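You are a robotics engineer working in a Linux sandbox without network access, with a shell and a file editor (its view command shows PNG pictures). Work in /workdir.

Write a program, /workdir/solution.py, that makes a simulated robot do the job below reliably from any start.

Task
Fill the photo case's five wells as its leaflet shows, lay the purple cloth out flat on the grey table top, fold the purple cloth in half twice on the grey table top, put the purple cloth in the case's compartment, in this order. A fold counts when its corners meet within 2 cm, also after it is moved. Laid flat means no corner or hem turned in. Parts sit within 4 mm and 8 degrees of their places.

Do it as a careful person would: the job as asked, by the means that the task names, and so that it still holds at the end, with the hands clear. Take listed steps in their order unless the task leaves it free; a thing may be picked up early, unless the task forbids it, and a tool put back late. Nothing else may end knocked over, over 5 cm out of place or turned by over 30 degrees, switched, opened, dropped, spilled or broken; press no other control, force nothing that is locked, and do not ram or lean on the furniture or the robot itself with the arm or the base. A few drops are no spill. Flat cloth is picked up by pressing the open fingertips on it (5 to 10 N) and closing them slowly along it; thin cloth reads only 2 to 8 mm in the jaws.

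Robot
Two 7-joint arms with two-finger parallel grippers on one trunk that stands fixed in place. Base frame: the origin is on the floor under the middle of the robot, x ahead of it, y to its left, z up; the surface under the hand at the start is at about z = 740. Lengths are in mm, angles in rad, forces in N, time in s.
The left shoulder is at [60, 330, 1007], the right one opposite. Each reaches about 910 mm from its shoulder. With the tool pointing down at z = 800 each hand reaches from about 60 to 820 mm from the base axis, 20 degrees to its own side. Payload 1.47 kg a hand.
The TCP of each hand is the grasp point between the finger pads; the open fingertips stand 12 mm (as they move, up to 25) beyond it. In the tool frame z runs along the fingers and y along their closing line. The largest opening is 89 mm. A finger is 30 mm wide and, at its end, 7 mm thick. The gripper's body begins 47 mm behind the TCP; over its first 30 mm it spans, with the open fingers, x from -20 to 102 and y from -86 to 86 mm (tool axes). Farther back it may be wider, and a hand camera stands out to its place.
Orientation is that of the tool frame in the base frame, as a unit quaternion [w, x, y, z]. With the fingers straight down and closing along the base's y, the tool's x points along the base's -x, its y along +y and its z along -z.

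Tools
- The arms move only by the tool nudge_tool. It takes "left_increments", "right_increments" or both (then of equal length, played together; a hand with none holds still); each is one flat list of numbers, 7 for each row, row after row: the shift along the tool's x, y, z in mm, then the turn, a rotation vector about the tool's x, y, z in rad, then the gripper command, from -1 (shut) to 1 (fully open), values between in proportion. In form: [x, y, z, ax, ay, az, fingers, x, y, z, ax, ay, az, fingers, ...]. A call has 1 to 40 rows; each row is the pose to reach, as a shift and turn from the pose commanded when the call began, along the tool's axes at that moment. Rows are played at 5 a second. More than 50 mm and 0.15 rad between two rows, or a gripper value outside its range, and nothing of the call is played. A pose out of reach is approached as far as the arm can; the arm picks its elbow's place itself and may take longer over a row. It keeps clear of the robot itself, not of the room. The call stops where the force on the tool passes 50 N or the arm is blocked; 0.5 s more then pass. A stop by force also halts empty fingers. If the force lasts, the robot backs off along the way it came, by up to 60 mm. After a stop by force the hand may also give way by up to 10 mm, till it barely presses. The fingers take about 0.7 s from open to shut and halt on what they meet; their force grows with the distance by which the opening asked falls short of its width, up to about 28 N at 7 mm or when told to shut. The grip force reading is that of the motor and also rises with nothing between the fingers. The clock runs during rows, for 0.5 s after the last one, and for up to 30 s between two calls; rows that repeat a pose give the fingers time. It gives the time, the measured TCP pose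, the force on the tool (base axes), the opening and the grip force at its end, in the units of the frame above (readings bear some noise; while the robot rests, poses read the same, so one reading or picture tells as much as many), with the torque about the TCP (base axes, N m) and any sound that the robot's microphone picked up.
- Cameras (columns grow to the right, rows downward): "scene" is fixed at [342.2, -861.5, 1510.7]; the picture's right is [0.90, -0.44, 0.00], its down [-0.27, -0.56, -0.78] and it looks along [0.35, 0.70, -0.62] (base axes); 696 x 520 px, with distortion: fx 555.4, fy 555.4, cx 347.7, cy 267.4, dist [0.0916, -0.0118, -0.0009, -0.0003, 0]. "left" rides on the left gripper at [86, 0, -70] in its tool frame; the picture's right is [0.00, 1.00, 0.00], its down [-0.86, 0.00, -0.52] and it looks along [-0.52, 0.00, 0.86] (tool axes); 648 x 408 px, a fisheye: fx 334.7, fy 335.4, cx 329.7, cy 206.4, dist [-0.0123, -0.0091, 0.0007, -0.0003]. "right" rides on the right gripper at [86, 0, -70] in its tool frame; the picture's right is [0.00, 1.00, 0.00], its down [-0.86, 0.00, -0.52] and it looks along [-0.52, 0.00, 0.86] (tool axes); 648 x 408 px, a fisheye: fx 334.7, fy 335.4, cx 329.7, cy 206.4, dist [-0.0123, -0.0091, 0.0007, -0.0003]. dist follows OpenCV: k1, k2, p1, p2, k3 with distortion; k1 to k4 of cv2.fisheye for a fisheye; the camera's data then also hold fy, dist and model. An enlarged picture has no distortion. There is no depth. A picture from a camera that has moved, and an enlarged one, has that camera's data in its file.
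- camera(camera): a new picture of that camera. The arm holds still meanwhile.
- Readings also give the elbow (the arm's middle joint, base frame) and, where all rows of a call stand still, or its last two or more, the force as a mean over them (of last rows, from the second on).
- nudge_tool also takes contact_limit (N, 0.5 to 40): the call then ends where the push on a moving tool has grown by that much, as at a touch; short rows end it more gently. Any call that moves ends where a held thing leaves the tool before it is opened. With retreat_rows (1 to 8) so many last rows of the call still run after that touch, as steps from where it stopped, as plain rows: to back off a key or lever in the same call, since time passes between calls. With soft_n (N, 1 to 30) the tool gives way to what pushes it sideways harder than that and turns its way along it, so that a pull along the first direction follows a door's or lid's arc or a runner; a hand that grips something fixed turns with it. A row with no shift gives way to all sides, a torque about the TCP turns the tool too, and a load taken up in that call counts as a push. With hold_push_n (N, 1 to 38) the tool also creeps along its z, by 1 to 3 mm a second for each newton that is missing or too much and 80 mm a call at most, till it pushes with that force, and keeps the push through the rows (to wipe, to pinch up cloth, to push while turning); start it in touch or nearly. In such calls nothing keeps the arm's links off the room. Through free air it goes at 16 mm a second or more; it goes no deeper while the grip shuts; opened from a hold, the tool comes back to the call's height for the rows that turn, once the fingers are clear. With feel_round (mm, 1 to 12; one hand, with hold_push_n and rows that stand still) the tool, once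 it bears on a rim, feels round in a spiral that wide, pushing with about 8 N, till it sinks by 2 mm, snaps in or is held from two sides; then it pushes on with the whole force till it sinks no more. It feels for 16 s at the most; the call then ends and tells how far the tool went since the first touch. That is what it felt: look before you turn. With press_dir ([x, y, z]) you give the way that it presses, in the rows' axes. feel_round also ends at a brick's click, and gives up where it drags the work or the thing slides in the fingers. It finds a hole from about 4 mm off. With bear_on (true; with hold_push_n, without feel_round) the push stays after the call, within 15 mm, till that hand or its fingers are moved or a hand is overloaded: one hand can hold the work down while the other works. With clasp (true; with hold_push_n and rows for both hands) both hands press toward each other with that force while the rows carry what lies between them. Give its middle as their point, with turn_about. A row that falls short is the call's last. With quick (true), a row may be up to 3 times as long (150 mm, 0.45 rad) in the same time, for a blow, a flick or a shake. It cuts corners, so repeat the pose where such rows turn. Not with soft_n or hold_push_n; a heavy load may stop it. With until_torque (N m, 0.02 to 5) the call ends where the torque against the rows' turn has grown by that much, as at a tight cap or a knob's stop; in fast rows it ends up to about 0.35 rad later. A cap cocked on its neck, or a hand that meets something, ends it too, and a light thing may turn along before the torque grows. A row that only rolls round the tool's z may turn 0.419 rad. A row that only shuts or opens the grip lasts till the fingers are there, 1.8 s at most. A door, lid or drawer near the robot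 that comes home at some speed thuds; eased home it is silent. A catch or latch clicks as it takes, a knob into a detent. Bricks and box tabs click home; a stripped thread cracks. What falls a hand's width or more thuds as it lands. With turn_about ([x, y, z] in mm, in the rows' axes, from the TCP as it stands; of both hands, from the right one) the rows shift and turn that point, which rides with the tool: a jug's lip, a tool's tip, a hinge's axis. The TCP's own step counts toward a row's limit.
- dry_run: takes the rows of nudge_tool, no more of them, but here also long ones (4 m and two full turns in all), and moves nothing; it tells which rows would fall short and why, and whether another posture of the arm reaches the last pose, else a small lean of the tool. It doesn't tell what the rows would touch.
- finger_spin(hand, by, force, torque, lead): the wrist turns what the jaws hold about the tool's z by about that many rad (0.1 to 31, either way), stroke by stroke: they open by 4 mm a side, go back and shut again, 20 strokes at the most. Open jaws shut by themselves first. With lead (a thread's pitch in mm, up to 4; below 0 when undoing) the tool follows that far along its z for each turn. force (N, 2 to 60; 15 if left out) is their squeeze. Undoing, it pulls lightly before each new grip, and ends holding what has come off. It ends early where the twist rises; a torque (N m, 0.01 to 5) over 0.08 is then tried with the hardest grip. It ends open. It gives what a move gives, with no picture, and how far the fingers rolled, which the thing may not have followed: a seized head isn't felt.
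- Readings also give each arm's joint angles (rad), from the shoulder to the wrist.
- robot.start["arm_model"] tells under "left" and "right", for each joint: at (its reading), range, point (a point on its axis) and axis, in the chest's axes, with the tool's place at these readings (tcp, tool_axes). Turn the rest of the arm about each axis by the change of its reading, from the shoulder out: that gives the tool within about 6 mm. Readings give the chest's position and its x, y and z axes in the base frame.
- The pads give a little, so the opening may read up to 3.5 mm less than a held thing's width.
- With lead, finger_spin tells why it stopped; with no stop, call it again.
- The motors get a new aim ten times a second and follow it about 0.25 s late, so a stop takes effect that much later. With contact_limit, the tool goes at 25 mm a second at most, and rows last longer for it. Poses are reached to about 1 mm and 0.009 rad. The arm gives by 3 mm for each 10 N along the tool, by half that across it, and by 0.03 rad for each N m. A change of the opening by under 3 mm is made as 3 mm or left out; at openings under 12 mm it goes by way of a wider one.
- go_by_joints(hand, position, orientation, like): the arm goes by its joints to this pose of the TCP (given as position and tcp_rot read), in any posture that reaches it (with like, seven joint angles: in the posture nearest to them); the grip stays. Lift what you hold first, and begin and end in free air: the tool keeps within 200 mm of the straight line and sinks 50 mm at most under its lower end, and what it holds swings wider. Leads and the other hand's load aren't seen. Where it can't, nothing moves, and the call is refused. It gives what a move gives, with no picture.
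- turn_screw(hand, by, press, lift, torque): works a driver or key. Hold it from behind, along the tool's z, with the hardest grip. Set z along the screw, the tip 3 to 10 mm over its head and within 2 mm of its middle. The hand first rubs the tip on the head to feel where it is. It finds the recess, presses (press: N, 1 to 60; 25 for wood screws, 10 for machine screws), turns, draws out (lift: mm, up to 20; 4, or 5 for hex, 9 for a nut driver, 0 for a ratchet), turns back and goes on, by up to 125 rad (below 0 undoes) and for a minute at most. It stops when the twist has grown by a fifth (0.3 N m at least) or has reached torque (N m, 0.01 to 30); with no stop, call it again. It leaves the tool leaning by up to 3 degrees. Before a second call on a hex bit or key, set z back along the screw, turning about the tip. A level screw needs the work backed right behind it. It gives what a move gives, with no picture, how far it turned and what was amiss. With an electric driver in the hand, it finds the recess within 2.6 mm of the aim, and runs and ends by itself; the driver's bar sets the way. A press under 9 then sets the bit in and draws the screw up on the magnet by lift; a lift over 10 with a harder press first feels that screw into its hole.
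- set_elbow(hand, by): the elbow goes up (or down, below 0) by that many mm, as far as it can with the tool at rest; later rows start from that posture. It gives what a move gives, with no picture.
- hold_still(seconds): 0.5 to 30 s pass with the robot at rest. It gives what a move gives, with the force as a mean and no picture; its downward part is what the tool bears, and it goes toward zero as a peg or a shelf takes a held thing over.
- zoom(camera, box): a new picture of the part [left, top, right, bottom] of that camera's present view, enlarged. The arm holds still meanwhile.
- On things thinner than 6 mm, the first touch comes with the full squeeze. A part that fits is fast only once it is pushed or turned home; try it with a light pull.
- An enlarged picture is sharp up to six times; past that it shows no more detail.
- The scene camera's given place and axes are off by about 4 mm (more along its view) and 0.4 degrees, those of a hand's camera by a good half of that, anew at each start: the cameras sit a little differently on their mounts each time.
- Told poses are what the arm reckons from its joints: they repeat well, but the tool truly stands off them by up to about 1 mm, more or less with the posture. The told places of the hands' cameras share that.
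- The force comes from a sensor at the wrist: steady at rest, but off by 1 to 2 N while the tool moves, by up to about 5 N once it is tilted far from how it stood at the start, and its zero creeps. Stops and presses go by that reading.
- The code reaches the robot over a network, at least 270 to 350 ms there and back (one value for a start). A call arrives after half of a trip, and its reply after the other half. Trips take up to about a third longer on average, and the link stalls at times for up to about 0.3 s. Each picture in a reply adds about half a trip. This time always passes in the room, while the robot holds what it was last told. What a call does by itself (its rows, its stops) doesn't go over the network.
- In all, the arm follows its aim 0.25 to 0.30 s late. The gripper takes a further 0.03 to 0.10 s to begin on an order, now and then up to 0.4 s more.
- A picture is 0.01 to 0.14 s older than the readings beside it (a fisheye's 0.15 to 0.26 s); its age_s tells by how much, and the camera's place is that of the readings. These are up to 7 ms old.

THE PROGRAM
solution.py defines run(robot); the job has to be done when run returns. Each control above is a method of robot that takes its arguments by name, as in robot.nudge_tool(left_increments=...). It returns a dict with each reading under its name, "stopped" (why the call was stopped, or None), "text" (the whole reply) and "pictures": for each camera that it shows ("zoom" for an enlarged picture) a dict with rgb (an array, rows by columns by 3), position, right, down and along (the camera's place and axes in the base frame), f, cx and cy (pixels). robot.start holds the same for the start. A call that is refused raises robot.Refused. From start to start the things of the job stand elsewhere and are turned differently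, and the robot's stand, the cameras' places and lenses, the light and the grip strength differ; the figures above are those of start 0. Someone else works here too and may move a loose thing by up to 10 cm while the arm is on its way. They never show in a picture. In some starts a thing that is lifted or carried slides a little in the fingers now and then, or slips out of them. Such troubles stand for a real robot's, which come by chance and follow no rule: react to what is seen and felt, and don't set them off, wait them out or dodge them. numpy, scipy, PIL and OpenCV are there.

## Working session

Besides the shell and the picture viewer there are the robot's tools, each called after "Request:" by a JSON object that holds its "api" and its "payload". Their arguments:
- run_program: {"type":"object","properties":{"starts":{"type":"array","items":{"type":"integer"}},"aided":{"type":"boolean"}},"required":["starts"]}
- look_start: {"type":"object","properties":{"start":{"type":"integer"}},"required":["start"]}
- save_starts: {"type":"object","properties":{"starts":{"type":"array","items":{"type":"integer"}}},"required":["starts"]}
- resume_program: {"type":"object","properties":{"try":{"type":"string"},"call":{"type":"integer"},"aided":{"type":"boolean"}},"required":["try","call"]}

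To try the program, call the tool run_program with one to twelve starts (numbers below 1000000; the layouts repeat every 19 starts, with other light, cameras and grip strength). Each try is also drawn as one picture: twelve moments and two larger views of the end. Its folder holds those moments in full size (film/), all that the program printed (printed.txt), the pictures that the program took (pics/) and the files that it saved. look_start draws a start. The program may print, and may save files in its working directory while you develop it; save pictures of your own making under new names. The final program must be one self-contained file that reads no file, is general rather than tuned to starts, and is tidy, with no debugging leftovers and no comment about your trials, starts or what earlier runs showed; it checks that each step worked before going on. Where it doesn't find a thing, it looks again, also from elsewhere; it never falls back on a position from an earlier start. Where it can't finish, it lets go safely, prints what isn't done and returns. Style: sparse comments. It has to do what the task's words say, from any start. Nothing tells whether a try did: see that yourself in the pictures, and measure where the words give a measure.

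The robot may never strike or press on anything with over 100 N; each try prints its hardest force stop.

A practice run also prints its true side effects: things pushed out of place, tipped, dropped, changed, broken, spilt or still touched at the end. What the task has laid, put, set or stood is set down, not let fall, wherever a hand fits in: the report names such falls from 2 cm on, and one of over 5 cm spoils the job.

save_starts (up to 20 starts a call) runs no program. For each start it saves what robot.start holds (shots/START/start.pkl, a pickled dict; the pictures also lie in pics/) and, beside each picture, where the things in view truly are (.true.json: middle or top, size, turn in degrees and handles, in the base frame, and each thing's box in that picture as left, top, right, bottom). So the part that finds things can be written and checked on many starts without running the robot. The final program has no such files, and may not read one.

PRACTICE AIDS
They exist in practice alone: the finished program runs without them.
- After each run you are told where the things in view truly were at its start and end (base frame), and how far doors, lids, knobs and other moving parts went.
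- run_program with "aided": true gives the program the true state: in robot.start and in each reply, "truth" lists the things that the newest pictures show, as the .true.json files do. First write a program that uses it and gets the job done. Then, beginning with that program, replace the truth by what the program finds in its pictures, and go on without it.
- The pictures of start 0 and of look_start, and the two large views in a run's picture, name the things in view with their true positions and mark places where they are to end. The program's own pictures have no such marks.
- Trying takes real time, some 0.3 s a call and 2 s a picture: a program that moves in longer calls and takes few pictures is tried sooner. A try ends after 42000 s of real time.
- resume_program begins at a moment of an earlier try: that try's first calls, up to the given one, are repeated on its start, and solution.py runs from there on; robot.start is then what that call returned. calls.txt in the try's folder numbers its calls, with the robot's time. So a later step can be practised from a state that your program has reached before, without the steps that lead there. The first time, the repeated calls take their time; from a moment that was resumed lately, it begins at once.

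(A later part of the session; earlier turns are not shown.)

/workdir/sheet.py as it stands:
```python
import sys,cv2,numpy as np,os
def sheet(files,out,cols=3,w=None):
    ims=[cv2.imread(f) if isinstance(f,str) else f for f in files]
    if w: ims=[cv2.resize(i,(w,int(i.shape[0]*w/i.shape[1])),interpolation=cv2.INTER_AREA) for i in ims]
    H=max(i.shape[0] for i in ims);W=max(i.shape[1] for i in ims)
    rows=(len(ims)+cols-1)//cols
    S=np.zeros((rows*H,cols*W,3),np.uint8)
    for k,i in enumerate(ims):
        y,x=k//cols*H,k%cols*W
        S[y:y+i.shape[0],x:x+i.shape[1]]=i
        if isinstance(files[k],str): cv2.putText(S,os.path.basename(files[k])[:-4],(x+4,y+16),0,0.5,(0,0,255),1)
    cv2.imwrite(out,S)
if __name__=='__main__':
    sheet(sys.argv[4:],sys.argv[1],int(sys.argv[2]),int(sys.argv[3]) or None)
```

```bash
cd /workdir; sed -n 275,335p src/cloth.py; cat src/main.py; cat src/clothsee.py
```

```text
                arc = shape.between(*pair)
                yield (doubt + 3.5 - frills[arc].mean() / 6 + abs(2 * len(arc) - 0.58 * CLOTH_SIDE) / 70 + (first.angle + second.angle) / 100
                       + shape.bulge(*pair) / 80), [(tip.inside, facing([first.xy, second.xy])) for tip in pair]

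    def spread(self, shape, whim, over, inset):
        """Take the two tips likeliest to be the ends of a hem, pull them taut and draw the cloth over the table, if `over` on its other face."""
        robot, grasps, sure = self.robot, [], set()
        for doubt, spots in self.hems(shape, inset):
            if norm(spots[0][0] - spots[1][0]) > 80 and min(shape.depth(xy) for xy, _ in spots) > 6:
                ways = self.planner.grasps(bearing(spots[1][0] - spots[0][0]) - 90 + 180 * over, 50,
                                           [(xy, closing + 180 * over) for xy, closing in spots])
                sure.update(ways if doubt < 1.0 and shape.share > 0.75 else [])
                cost = 3 * doubt + whim * self.chance.random()
                grasps += [(cost, grasp) for grasp in ways]
        sheet = Sheet(CLOTH_SIDE - 42, 328 - inset, 90, 18, SLANT if over else -SLANT, self.room.table)
        faults = [bearing(xy - shape.centre) for xy in shape.edges[:, 0] if shape.share > 0.8 and shape.depth(xy) < -14]

        def lure(centres, goal):
            return anywhere(centres, goal) + 1.5 * (not sheet.scraped(goal))

        def outlook(grasp, goal):
            """The table's edge opens tucked corners that trail; others had best end on the near side, to trail next time."""
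            return sum(3 + 3 * ramp(abs(wrap(fault + goal - grasp.ahead)), 110, 45) for fault in faults
                       if not (sheet.scraped(goal) and abs(wrap(fault - grasp.ahead)) > 90)) / max(len(faults), 1) ** 0.5

        def frames(grasp, end, goal):
            middle, span = grasp.middle + (60 if over else -60) * heading(grasp.ahead), grasp.span - 6
            return [grasp.start, grasp.frame(middle, grasp.ahead, 140, span),
                    *sheet.carry(grasp, middle, grasp.ahead, end, goal, span), *sheet.lay(grasp, end, goal)]

        way = self.planner.best_way(sorted(grasps, key=lambda item: item[0])[:120], sheet, lure, frames, outlook=outlook)
        if way is None:
            return False
        say("  neat", "OVER" if over else "same" if inset < 30 else "deep", way[2], [c for c, g in grasps if g is way[0]], min(c for c, g in grasps))
        grasp, end, self.ahead, route = way
        if not self.pinch(grasp, route):
            return True
        self.room.cloth = end - sheet.hang / 2 * heading(self.ahead)
        if self.carry(route, 1, -4) and grasp not in sure:
            apart = at(heading(self.ahead + 90), 0) * (470 - grasp.span) / 2
            robot.follow({hand: [(hand.pos + side * apart, None, None)] for hand, side in zip(grasp.hands, grasp.sides)},
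                         speed=20, settle=0, contact_limit=3)
            span = norm(robot.left.fingertips() - robot.right.fingertips()) - 4
            say("  span", span, [hand.width for hand in route])
            Spy.me.cloth()
            if all(map(holds_cloth, route)):
                better = self.way_down(grasp.hands, Sheet(span, sheet.hang - 65 * ramp(span - sheet.span, 40, 130), 90, 18, sheet.slant, sheet.table), lure)
                if better or span < sheet.span:
                    self.lay(better, 0, 50) if better else self.put_down()
                    return True
        self.lay(route, -4, 50)
        return True

    def draw_out(self, shape):
        """Take the cloth anywhere with one hand and lay it where there is room."""
        spots = lattice(shape.centre - 200, shape.centre + 200, 20).reshape(-1, 2)
        for xy in self.chance.permutation(spots[shape.depth(spots) > 25]):
            ahead = self.chance.uniform(0, 360)
            for grasp in self.planner.grasps(ahead, 44, [(xy, ahead)]):
                steered = self.planner.steer(grasp, [grasp.start, grasp.frame(xy, ahead, 300)])
                if steered:


# ---------------------------------------------------------------- the job

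STEPS = ["fill the wells", "lay the cloth flat", "fold the cloth", "fold the cloth again", "put the cloth in the compartment"]
CLOTH_TRIES = 4


class Job:
    def __init__(self, api):
        self.robot = Robot(api)
        self.room = Room(self.robot)
        self.packer, self.folder = Packer(self.robot, self.room), Folder(self.robot, self.room)
        self.done = 0

    def uncover_wells(self):
        robot, room = self.robot, self.room
        for yaw in (-70, -110, -70, -200, -290):
            robot.follow({robot.left: [robot.left.rest()]})
            if room.measure_wells(yaw):
                return
            if room.heap.gap(room.foam().outline()).min() < 0:
                self.folder.draw_out(self.folder.survey())
            robot.rearrange({})
            room.survey()
        raise GiveUp("the wells were not found")

    def lay_flat(self, shape):
        folder = self.folder
        if not folder.is_flat(shape):
            shape = folder.flatten(shape)
        for bearable in (2.3, 2.3, 4, 8, np.inf):
            if not self.robot.left.mount.any():
                shape = folder.calibrate(shape)
            if folder.square_up(shape):
                shape = folder.survey()
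            if folder.is_flat(shape) and folder.least_curl(shape) < bearable:
                folder.press_corners(shape)
                shape = folder.survey()
                if folder.is_flat(shape):
                    break
            shape = folder.flatten(shape)
        return shape

    def fold_and_stow(self, shape):
        """Go on from the flat cloth for as long as each step is seen to have worked, or to have changed nothing."""
        folder = self.folder
        looks = {2: folder.is_flat, 3: folder.is_strip, 4: folder.is_packet, 5: folder.is_stowed}
        steps = {2: folder.fold, 3: folder.fold_again, 4: folder.stow}
        self.done = 2
        for _ in range(16):
            say("PHASE", STEPS[self.done])
            if not steps[self.done](shape):
                break
            height = TABLE_Z + 4.5 * self.done - 4
            shape = folder.survey(height)
            if folder.rumpled and folder.smooth_strip(shape):
                shape = folder.survey(height - 4.5)
            if looks[self.done + 1](shape):
                self.done += 1
            elif not looks[self.done](shape):
                break
            if self.done == len(STEPS):
                return shape
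        self.done = 1
        return shape

    def work(self):
        robot, packer, folder = self.robot, self.packer, self.folder
        self.room.survey()
        self.uncover_wells()
        packer.fill(KINDS)
        self.done = 1
        say("PHASE", STEPS[self.done])
        packer.make_room()
        shape = self.fold_and_stow(self.lay_flat(folder.survey()))
        for _ in range(CLOTH_TRIES - 1):
            if self.done < len(STEPS):
                say("PHASE again")
                shape = self.fold_and_stow(self.lay_flat(shape))
        if self.done < len(STEPS):
            raise GiveUp("the cloth would not fold neatly")
        say("PHASE check")
        robot.rearrange({})
        packer.fill(packer.unseated(KINDS))

    def withdraw(self):
        """Set down whatever is still held and take the hands clear."""
        robot = self.robot
        if any(map(holds_cloth, robot.hands)):
            self.folder.put_down()
        for hand in robot.hands:
            if hand.width > hand.opening + 3:
                robot.move(hand, at(hand.pos, TABLE_Z + 25), speed=25, contact_limit=3)
                robot.grip([hand], hand.width + 14, rows=3)
                robot.move(hand, hand.pos + 100 * UP, speed=120)
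        robot.rearrange({})


def run(robot):
    robot = Spy(robot)  # dev
    job = Job(robot)
    try:
        job.work()
        print("Done: the wells are filled and the cloth lies folded in the compartment.")
    except (GiveUp, robot.Refused) as trouble:
        print(f"Stopped: {trouble}. Not done: {', '.join(STEPS[job.done:] or STEPS[:1])}.")
        say("STOPPED", trouble)
    except Exception:  # dev
        say(__import__("traceback").format_exc())
    with suppress(GiveUp, robot.Refused):
        job.withdraw()
    say("END", job.done, Spy.me.state["t"])


# ---------------------------------------------------------------- seeing the cloth

CLOTH_SIDE = 340.0


def fit_line(points):
    middle = points.mean(0)
    return middle, np.linalg.svd(points - middle, full_matrices=False)[2][0]


def crossing(first, second):
    steps = np.linalg.lstsq(np.array([first[1], -second[1]]).T, second[0] - first[0], rcond=None)[0]
    return first[0] + steps[0] * first[1]


class Tip:
    """A bend in the cloth's outline, outward or as a notch; `flaw` is near 0 for a crisp corner."""

    def __init__(self, outline, index, notch):
        self.index, self.notch = index, notch
        around = np.take(outline, np.arange(index - 35, index + 36), axis=0, mode="wrap")
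        lines = fit_line(around[:26]), fit_line(around[-26:])
        self.sides = [line[1] * np.sign(line[1] @ (line[0] - outline[index])) for line in lines]
        self.angle = angle_between(*self.sides)
        self.xy = around[27 + np.argmin(around[27:44] @ sum(self.sides))]
        self.inside = around[35] + 22 * unit(around.mean(0) - around[35])
        self.blunt = min(norm(crossing(*lines) - self.xy), 40.0)
        self.corner = crossing(*lines) if self.blunt < 12 else self.xy
        self.flaw = min(max(self.blunt - 4, 0) / 10 + max(abs(self.angle - 90) - 6, 0) / 15 + 4 * notch, 4)


class Silhouette:
    """The cloth as seen from above, on the plane at height z; its outline runs counter-clockwise in 2 mm steps."""

    def __init__(self, view, middle, z):
        grid = lattice(middle - 340, middle + 340, 1)
        self.view, self.low, self.z = view, grid[0, 0], z
        purple = np.uint8(likeness(view.tone(at(grid, z)), "sheen") > 0.7)
        self.mask = np.uint8(ndimage.binary_fill_holes(largest_blob(cv2.morphologyEx(purple, cv2.MORPH_CLOSE, disc(3)))))
        self.share = self.mask.sum() / CLOTH_SIDE ** 2
        if self.share < 0.03:
            return
        self.centre = grid[self.mask > 0].mean(0)
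        self.depths = cv2.distanceTransform(self.mask, cv2.DIST_L2, 5) - cv2.distanceTransform(1 - self.mask, cv2.DIST_L2, 5)
        contour = max(cv2.findContours(self.mask, cv2.RETR_EXTERNAL, cv2.CHAIN_APPROX_NONE)[0], key=len)
        contour = ndimage.gaussian_filter1d(contour[:, 0] + self.low, 1.0, axis=0, mode="wrap")
        length = np.r_[0, np.cumsum(np.linalg.norm(np.diff(contour, axis=0), axis=1))]
        self.outline = np.stack([np.interp(np.arange(length[-1], 0, -2.0), length, column) for column in contour.T], -1)
        bend = self.bends(20)
        self.tips = [Tip(self.outline, i, sign < 0) for sign in (1, -1)
                     for i in np.flatnonzero((sign * bend == ndimage.maximum_filter1d(sign * bend, 41, mode="wrap")) & (sign * bend > 35))]

    def bends(self, steps):
        """The degrees by which the outline turns left at each of its points, between chords of that many steps."""
        back, ahead = self.outline - np.roll(self.outline, steps, 0), np.roll(self.outline, -steps, 0) - self.outline
        return np.degrees(np.arctan2(dot(left_of(back.T).T, ahead), dot(back, ahead)))

    def between(self, first, second):
        return np.arange(first.index, first.index + (second.index - first.index) % len(self.outline)) % len(self.outline)

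    def roughness(self, xy):
        """How much the shading varies on the cloth round that point: near 0 on a smooth sheet, 1 or more on a bunch."""
        grid = lattice(xy - 28, xy + 28, 1)
        slope = ndimage.gaussian_gradient_magnitude(np.nan_to_num(self.view.tone(at(grid, self.z))[..., 2]), 1.2)
        inside = self.depth(grid) > 5
        return 4 * ramp(slope[inside], 0.008, 0.048).sum() / (inside.sum() + 1)

    def depth(self, points):
        """How far inside the outline the points lie."""
        column, row = np.moveaxis(np.clip(np.round(np.asarray(points)[..., :2] - self.low).astype(int), 0, 679), -1, 0)
        return self.depths[row, column]

    def bulge(self, first, second):
        """How far the outline strays from the straight line on its way from one tip to the other."""
        arc = self.outline[self.between(first, second)]
        return np.abs((first.corner - arc) @ left_of(unit(second.corner - first.corner))).max()

    @cached_property
    def edges(self):
        """Start and end of the four straight sides that fit the outline, counter-clockwise."""
        corners = cv2.boxPoints(cv2.minAreaRect(np.float32(self.outline))).astype(float)
        for _ in range(2):
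            marks = np.linspace(corners, np.roll(corners, -1, 0), 31, axis=1)[:, 3:-3]
            lines = [fit_line(side) for side in self.outline[np.linalg.norm(marks[:, :, None] - self.outline, axis=3).argmin(2)]]
            corners = np.array([crossing(lines[k - 1], lines[k]) for k in range(4)])
        return np.stack([corners, np.roll(corners, -1, 0)], 1)

    def overhangs(self):
        """The ways from the corners of the fitted sides to the outline's own tips."""
        corners = self.edges[:, :1]
        ways = self.outline - corners
        weights = np.exp(dot(ways, unit(corners - self.centre)) / 1.5)[..., None]
        return (weights * ways).sum(1) / weights.sum(1)

    def curls(self, other):
        """Each corner with the height of its tip, from the parallax against a picture from elsewhere."""
        corners = self.edges[:, 0]
        same = np.linalg.norm(corners[:, None] - other.edges[:, 0], axis=2).argmin(1)
        parallax = np.subtract(*[(corners - view.origin[:2]) / (view.origin[2] - self.z) for view in (other.view, self.view)])
        return list(zip(corners, dot(other.overhangs()[same] - self.overhangs(), parallax) / np.maximum(dot(parallax, parallax), 0.1)))

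    def is_oblong(self, short, long, waves, blunt):
        """Whether the sides' lengths lie in these ranges, with the outline and the corners that near to them."""
        lengths = np.sort([length_of(edge) for edge in self.edges])
        depths = self.depth(np.linspace(self.edges[:, 0], self.edges[:, 1], 31))
        say("  oblong", lengths, np.abs(depths[4:-4]).max(), depths.max(), depths.min())
        return (short[0] < lengths[0] and lengths[1] < short[1] and long[0] < lengths[2] and lengths[3] < long[1]
                and max(depths.max(), -depths[4:-4].min()) < waves and depths.min() > -blunt)

    def inside(self, edge, inset, share=0.5):
        """The point that far in from an edge, at that share of its length."""
        along, foot = unit(edge[1] - edge[0]), edge[0] + share * (edge[1] - edge[0])
        return foot + (inset - self.depth(foot + np.outer(range(-25, 26, 5), along)).mean()) * left_of(along)

    def edge_facing(self, ahead):
        return min(self.edges, key=lambda edge: abs(wrap(facing(edge) - ahead)))

    def matches(self, view, xy):
        """Whether the picture still shows this outline round that point."""
        grid = lattice(xy[:2] - 130, xy[:2] + 130, 3)
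        tones, depth = np.array([view.tone(at(grid, self.z + rise)) for rise in (0, 12)]), self.depth(grid)
        telling = np.isfinite(tones[..., 0]).all(0) & (np.abs(depth) > 8) & (np.abs(depth) < 22)
        wrong = ((likeness(tones, "sheen") > 0.7) != (depth > 0)).all(0) & telling
        say("  match", wrong.sum(), telling.sum())
        return wrong.sum() <= 0.1 * telling.sum()


def clings(view, hand):
    """Whether cloth hides a good part of a finger pad."""
    pads = [hand.pos + skin([block + [[2], [-2]]], 4) @ hand.rot.T for block in finger_blocks(hand.width)[::4]]
    return any((likeness(view.tone(pad), "purple") > 0.7).mean() > 0.3 for pad in pads)


def length_of(edge):
    return norm(edge[1] - edge[0])


def facing(edge):
    return bearing(edge[1] - edge[0]) - 90
```

```bash
cd /workdir; P=runs/070_start230/pics; python3 sheet.py v/a.png 3 520 $P/370_zoom.png $P/390_zoom.png $P/408_zoom.png $P/434_zoom.png $P/457_zoom.png $P/481_zoom.png; P=runs/070_start227/pics; python3 sheet.py v/b.png 3 520 $P/303_zoom.png $P/316_zoom.png $P/336_zoom.png $P/354_zoom.png $P/376_zoom.png $P/375_right.png
```

```text
(no output)
```

View /workdir/v/a.png

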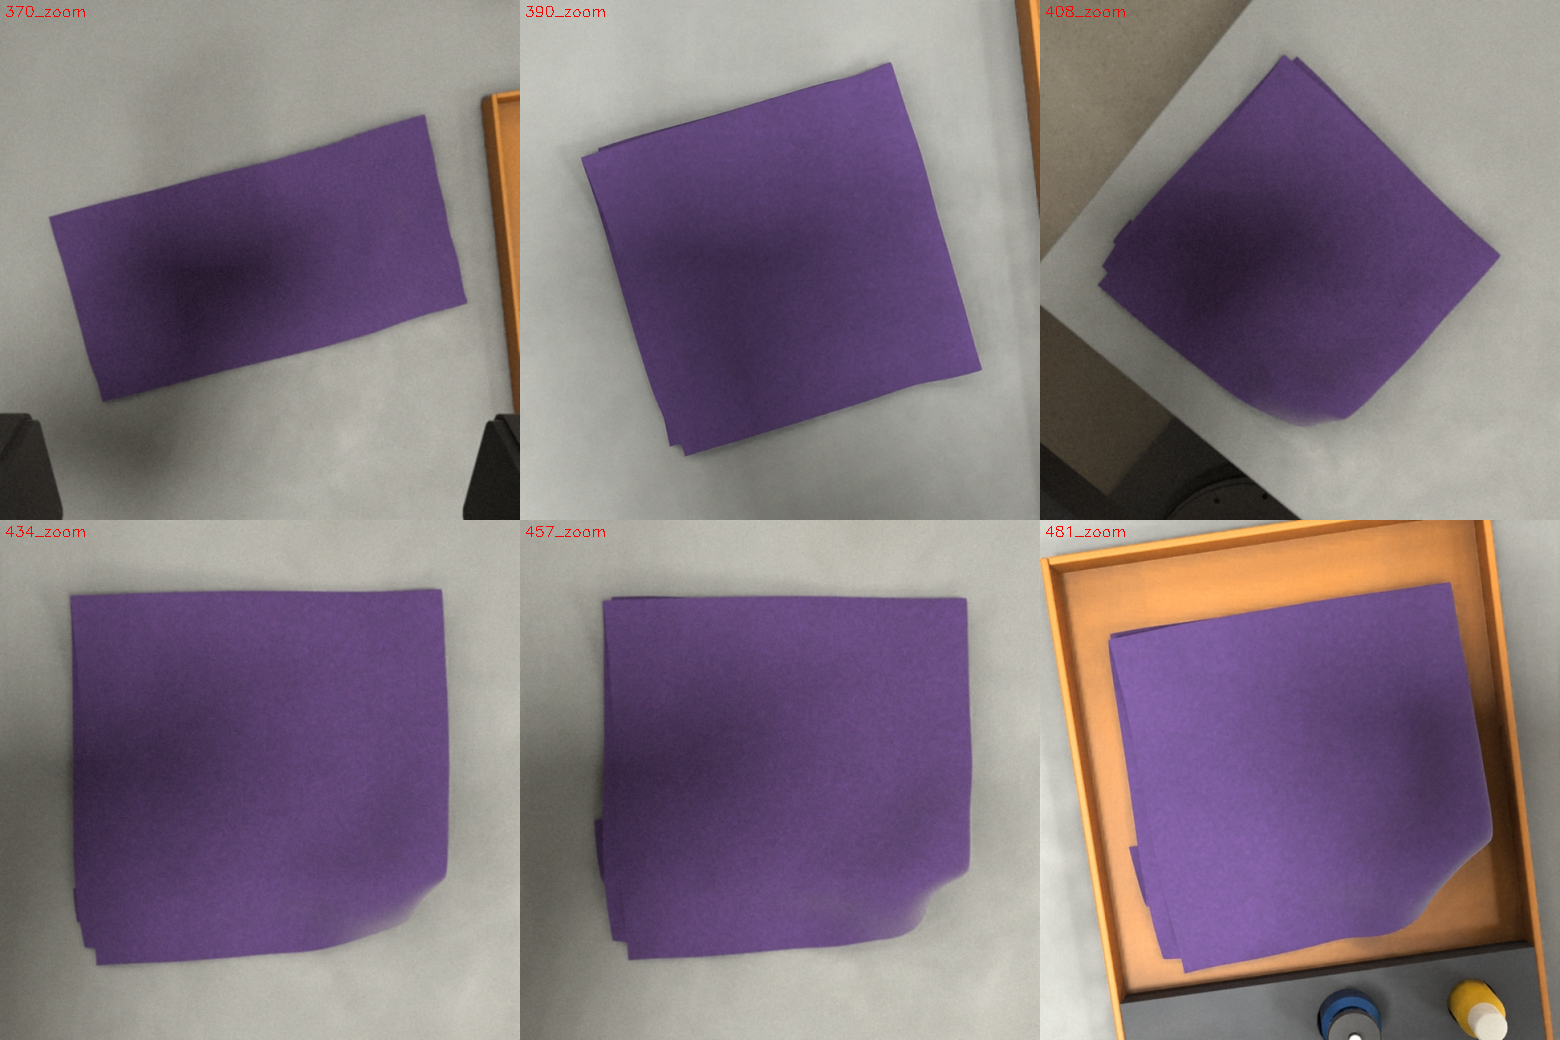

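View /workdir/v/b.png

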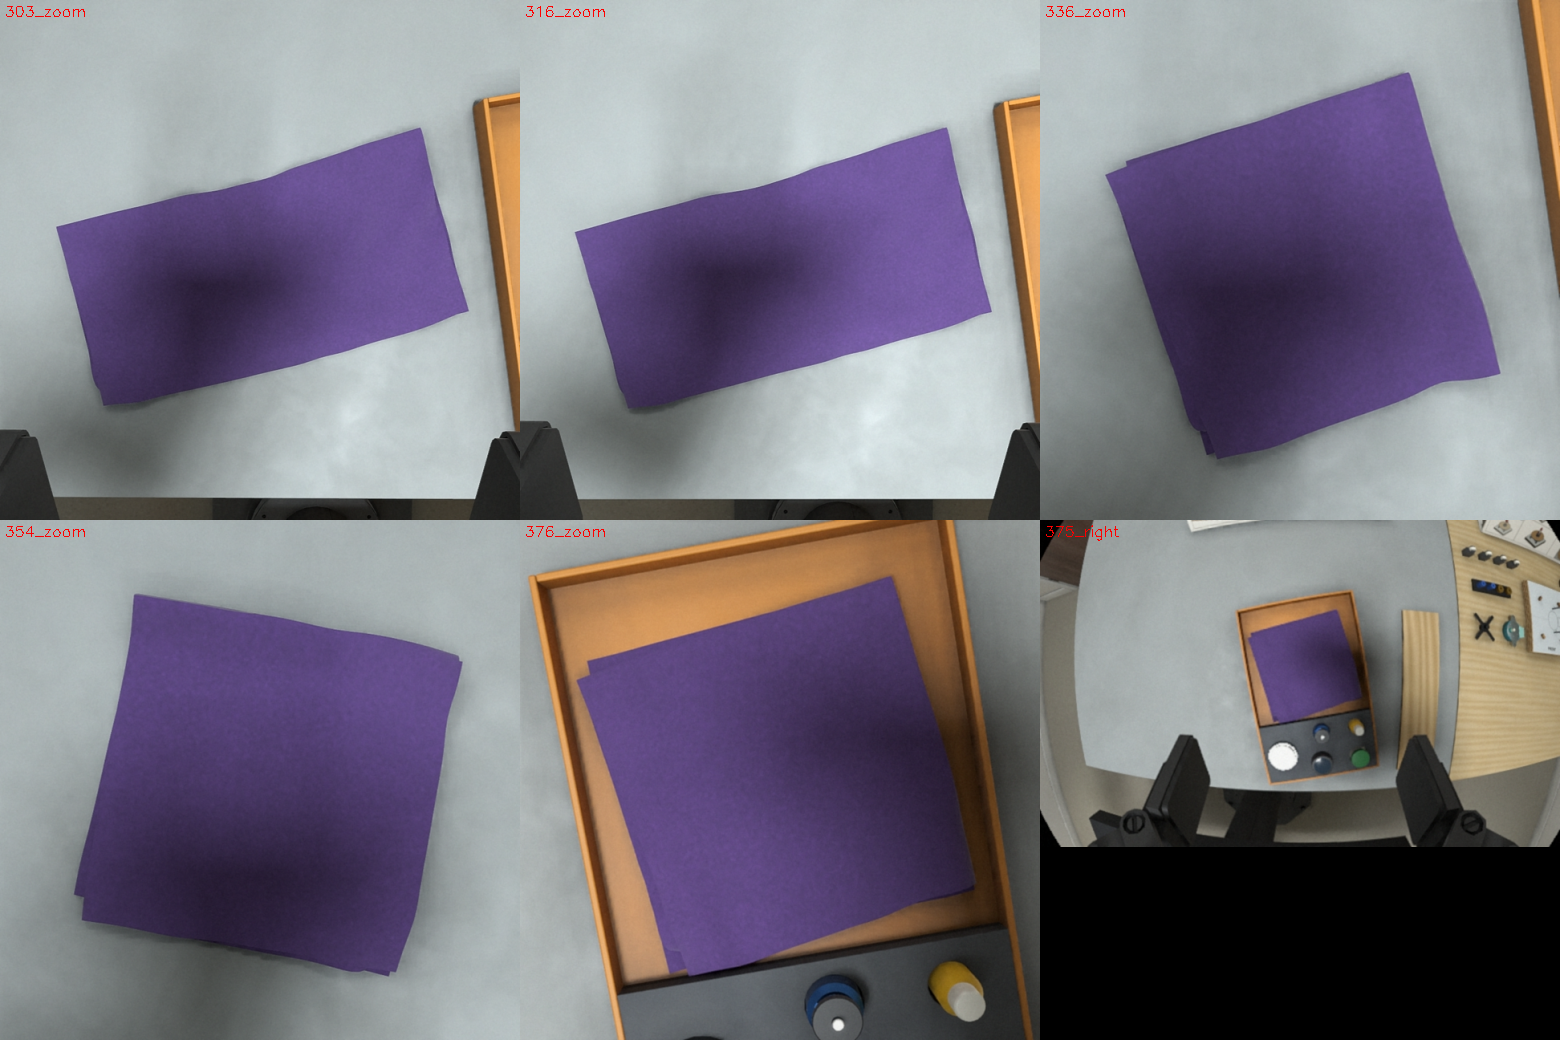

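```bash
cd /workdir; cat v/x_66.py
```

```text
Spy.cap=85*60
_bw0=Planner.best_way
def _bw(self,grasps,sheet,*a,**k):
    self.way=_bw0(self,grasps,sheet,*a,**k); self.sheet=sheet; return self.way
Planner.best_way=_bw
def _true(): return np.array(Spy.me.truth['purple cloth']['own_corners'])
_fold0=Folder.fold
def _fold(self,shape):
    C=_true(); r=_fold0(self,shape); self.order=None
    if r:
        self.top=(C[:,:2]-C[:,:2].mean(0))@heading(self.planner.way[0].ahead)<0
        say('  F1Z',[('T' if t else 'B')+str(round(z-741)) for t,z in zip(self.top,C[:,2])])
    return r
Folder.fold=_fold
_lc0=Folder.least_curl
def _lc(self,shape):
    r=_lc0(self,shape); C=_true()
    say('  CURL',[(round(z),round(C[np.linalg.norm(C[:,:2]-xy,axis=1).argmin(),2]-741)) for xy,z in self.curls],r); return r
Folder.least_curl=_lc
def _rep(f,name,goal,side):
    C=_true()[f.order]; m=C.mean(0); D=C-m; a=heading(goal)
    say('  REP',name,'fwd',(D[:,:2]@a).round(),'lat',(side*D[:,:2]@left_of(a)).round(),'z',(C[:,2]-741).round(),'max',round(np.linalg.norm(C[:,None]-C,axis=2).max()),[h.width for h in f.robot.hands])
_pd0=Folder.pinch_doubled
def _pd(self,grasp,route,shape):
    C=_true(); front=(C[:,:2]-grasp.middle)@heading(grasp.ahead)>0
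    pick=lambda t,f:int(np.argmax((self.top==t)&(front==f)))
    self.order=[pick(1,1),pick(0,1),pick(0,0),pick(1,0)]; self.side=side=grasp.sides[0]
    say('  STRIP lat',(side*(C[self.order,:2]-C[:,:2].mean(0))@heading(grasp.ahead+90)).round(),'along',((C[self.order,:2]-grasp.middle)@heading(grasp.ahead)).round(),'z',C[self.order,2]-741,'inset',round(shape.depth(grasp.start[1][0])))
    return _pd0(self,grasp,route,shape)
Folder.pinch_doubled=_pd
_survey0=Folder.survey
def _survey(self,*a,**k):
    s=_survey0(self,*a,**k)
    if getattr(self,'order',None) and s.share<0.3: _rep(self,'seen',self.ahead,self.side)
    return s
Folder.survey=_survey
_work0=Job.work
def _work(self):
    _work0(self); say('SUCCESS')
Job.work=_work
```

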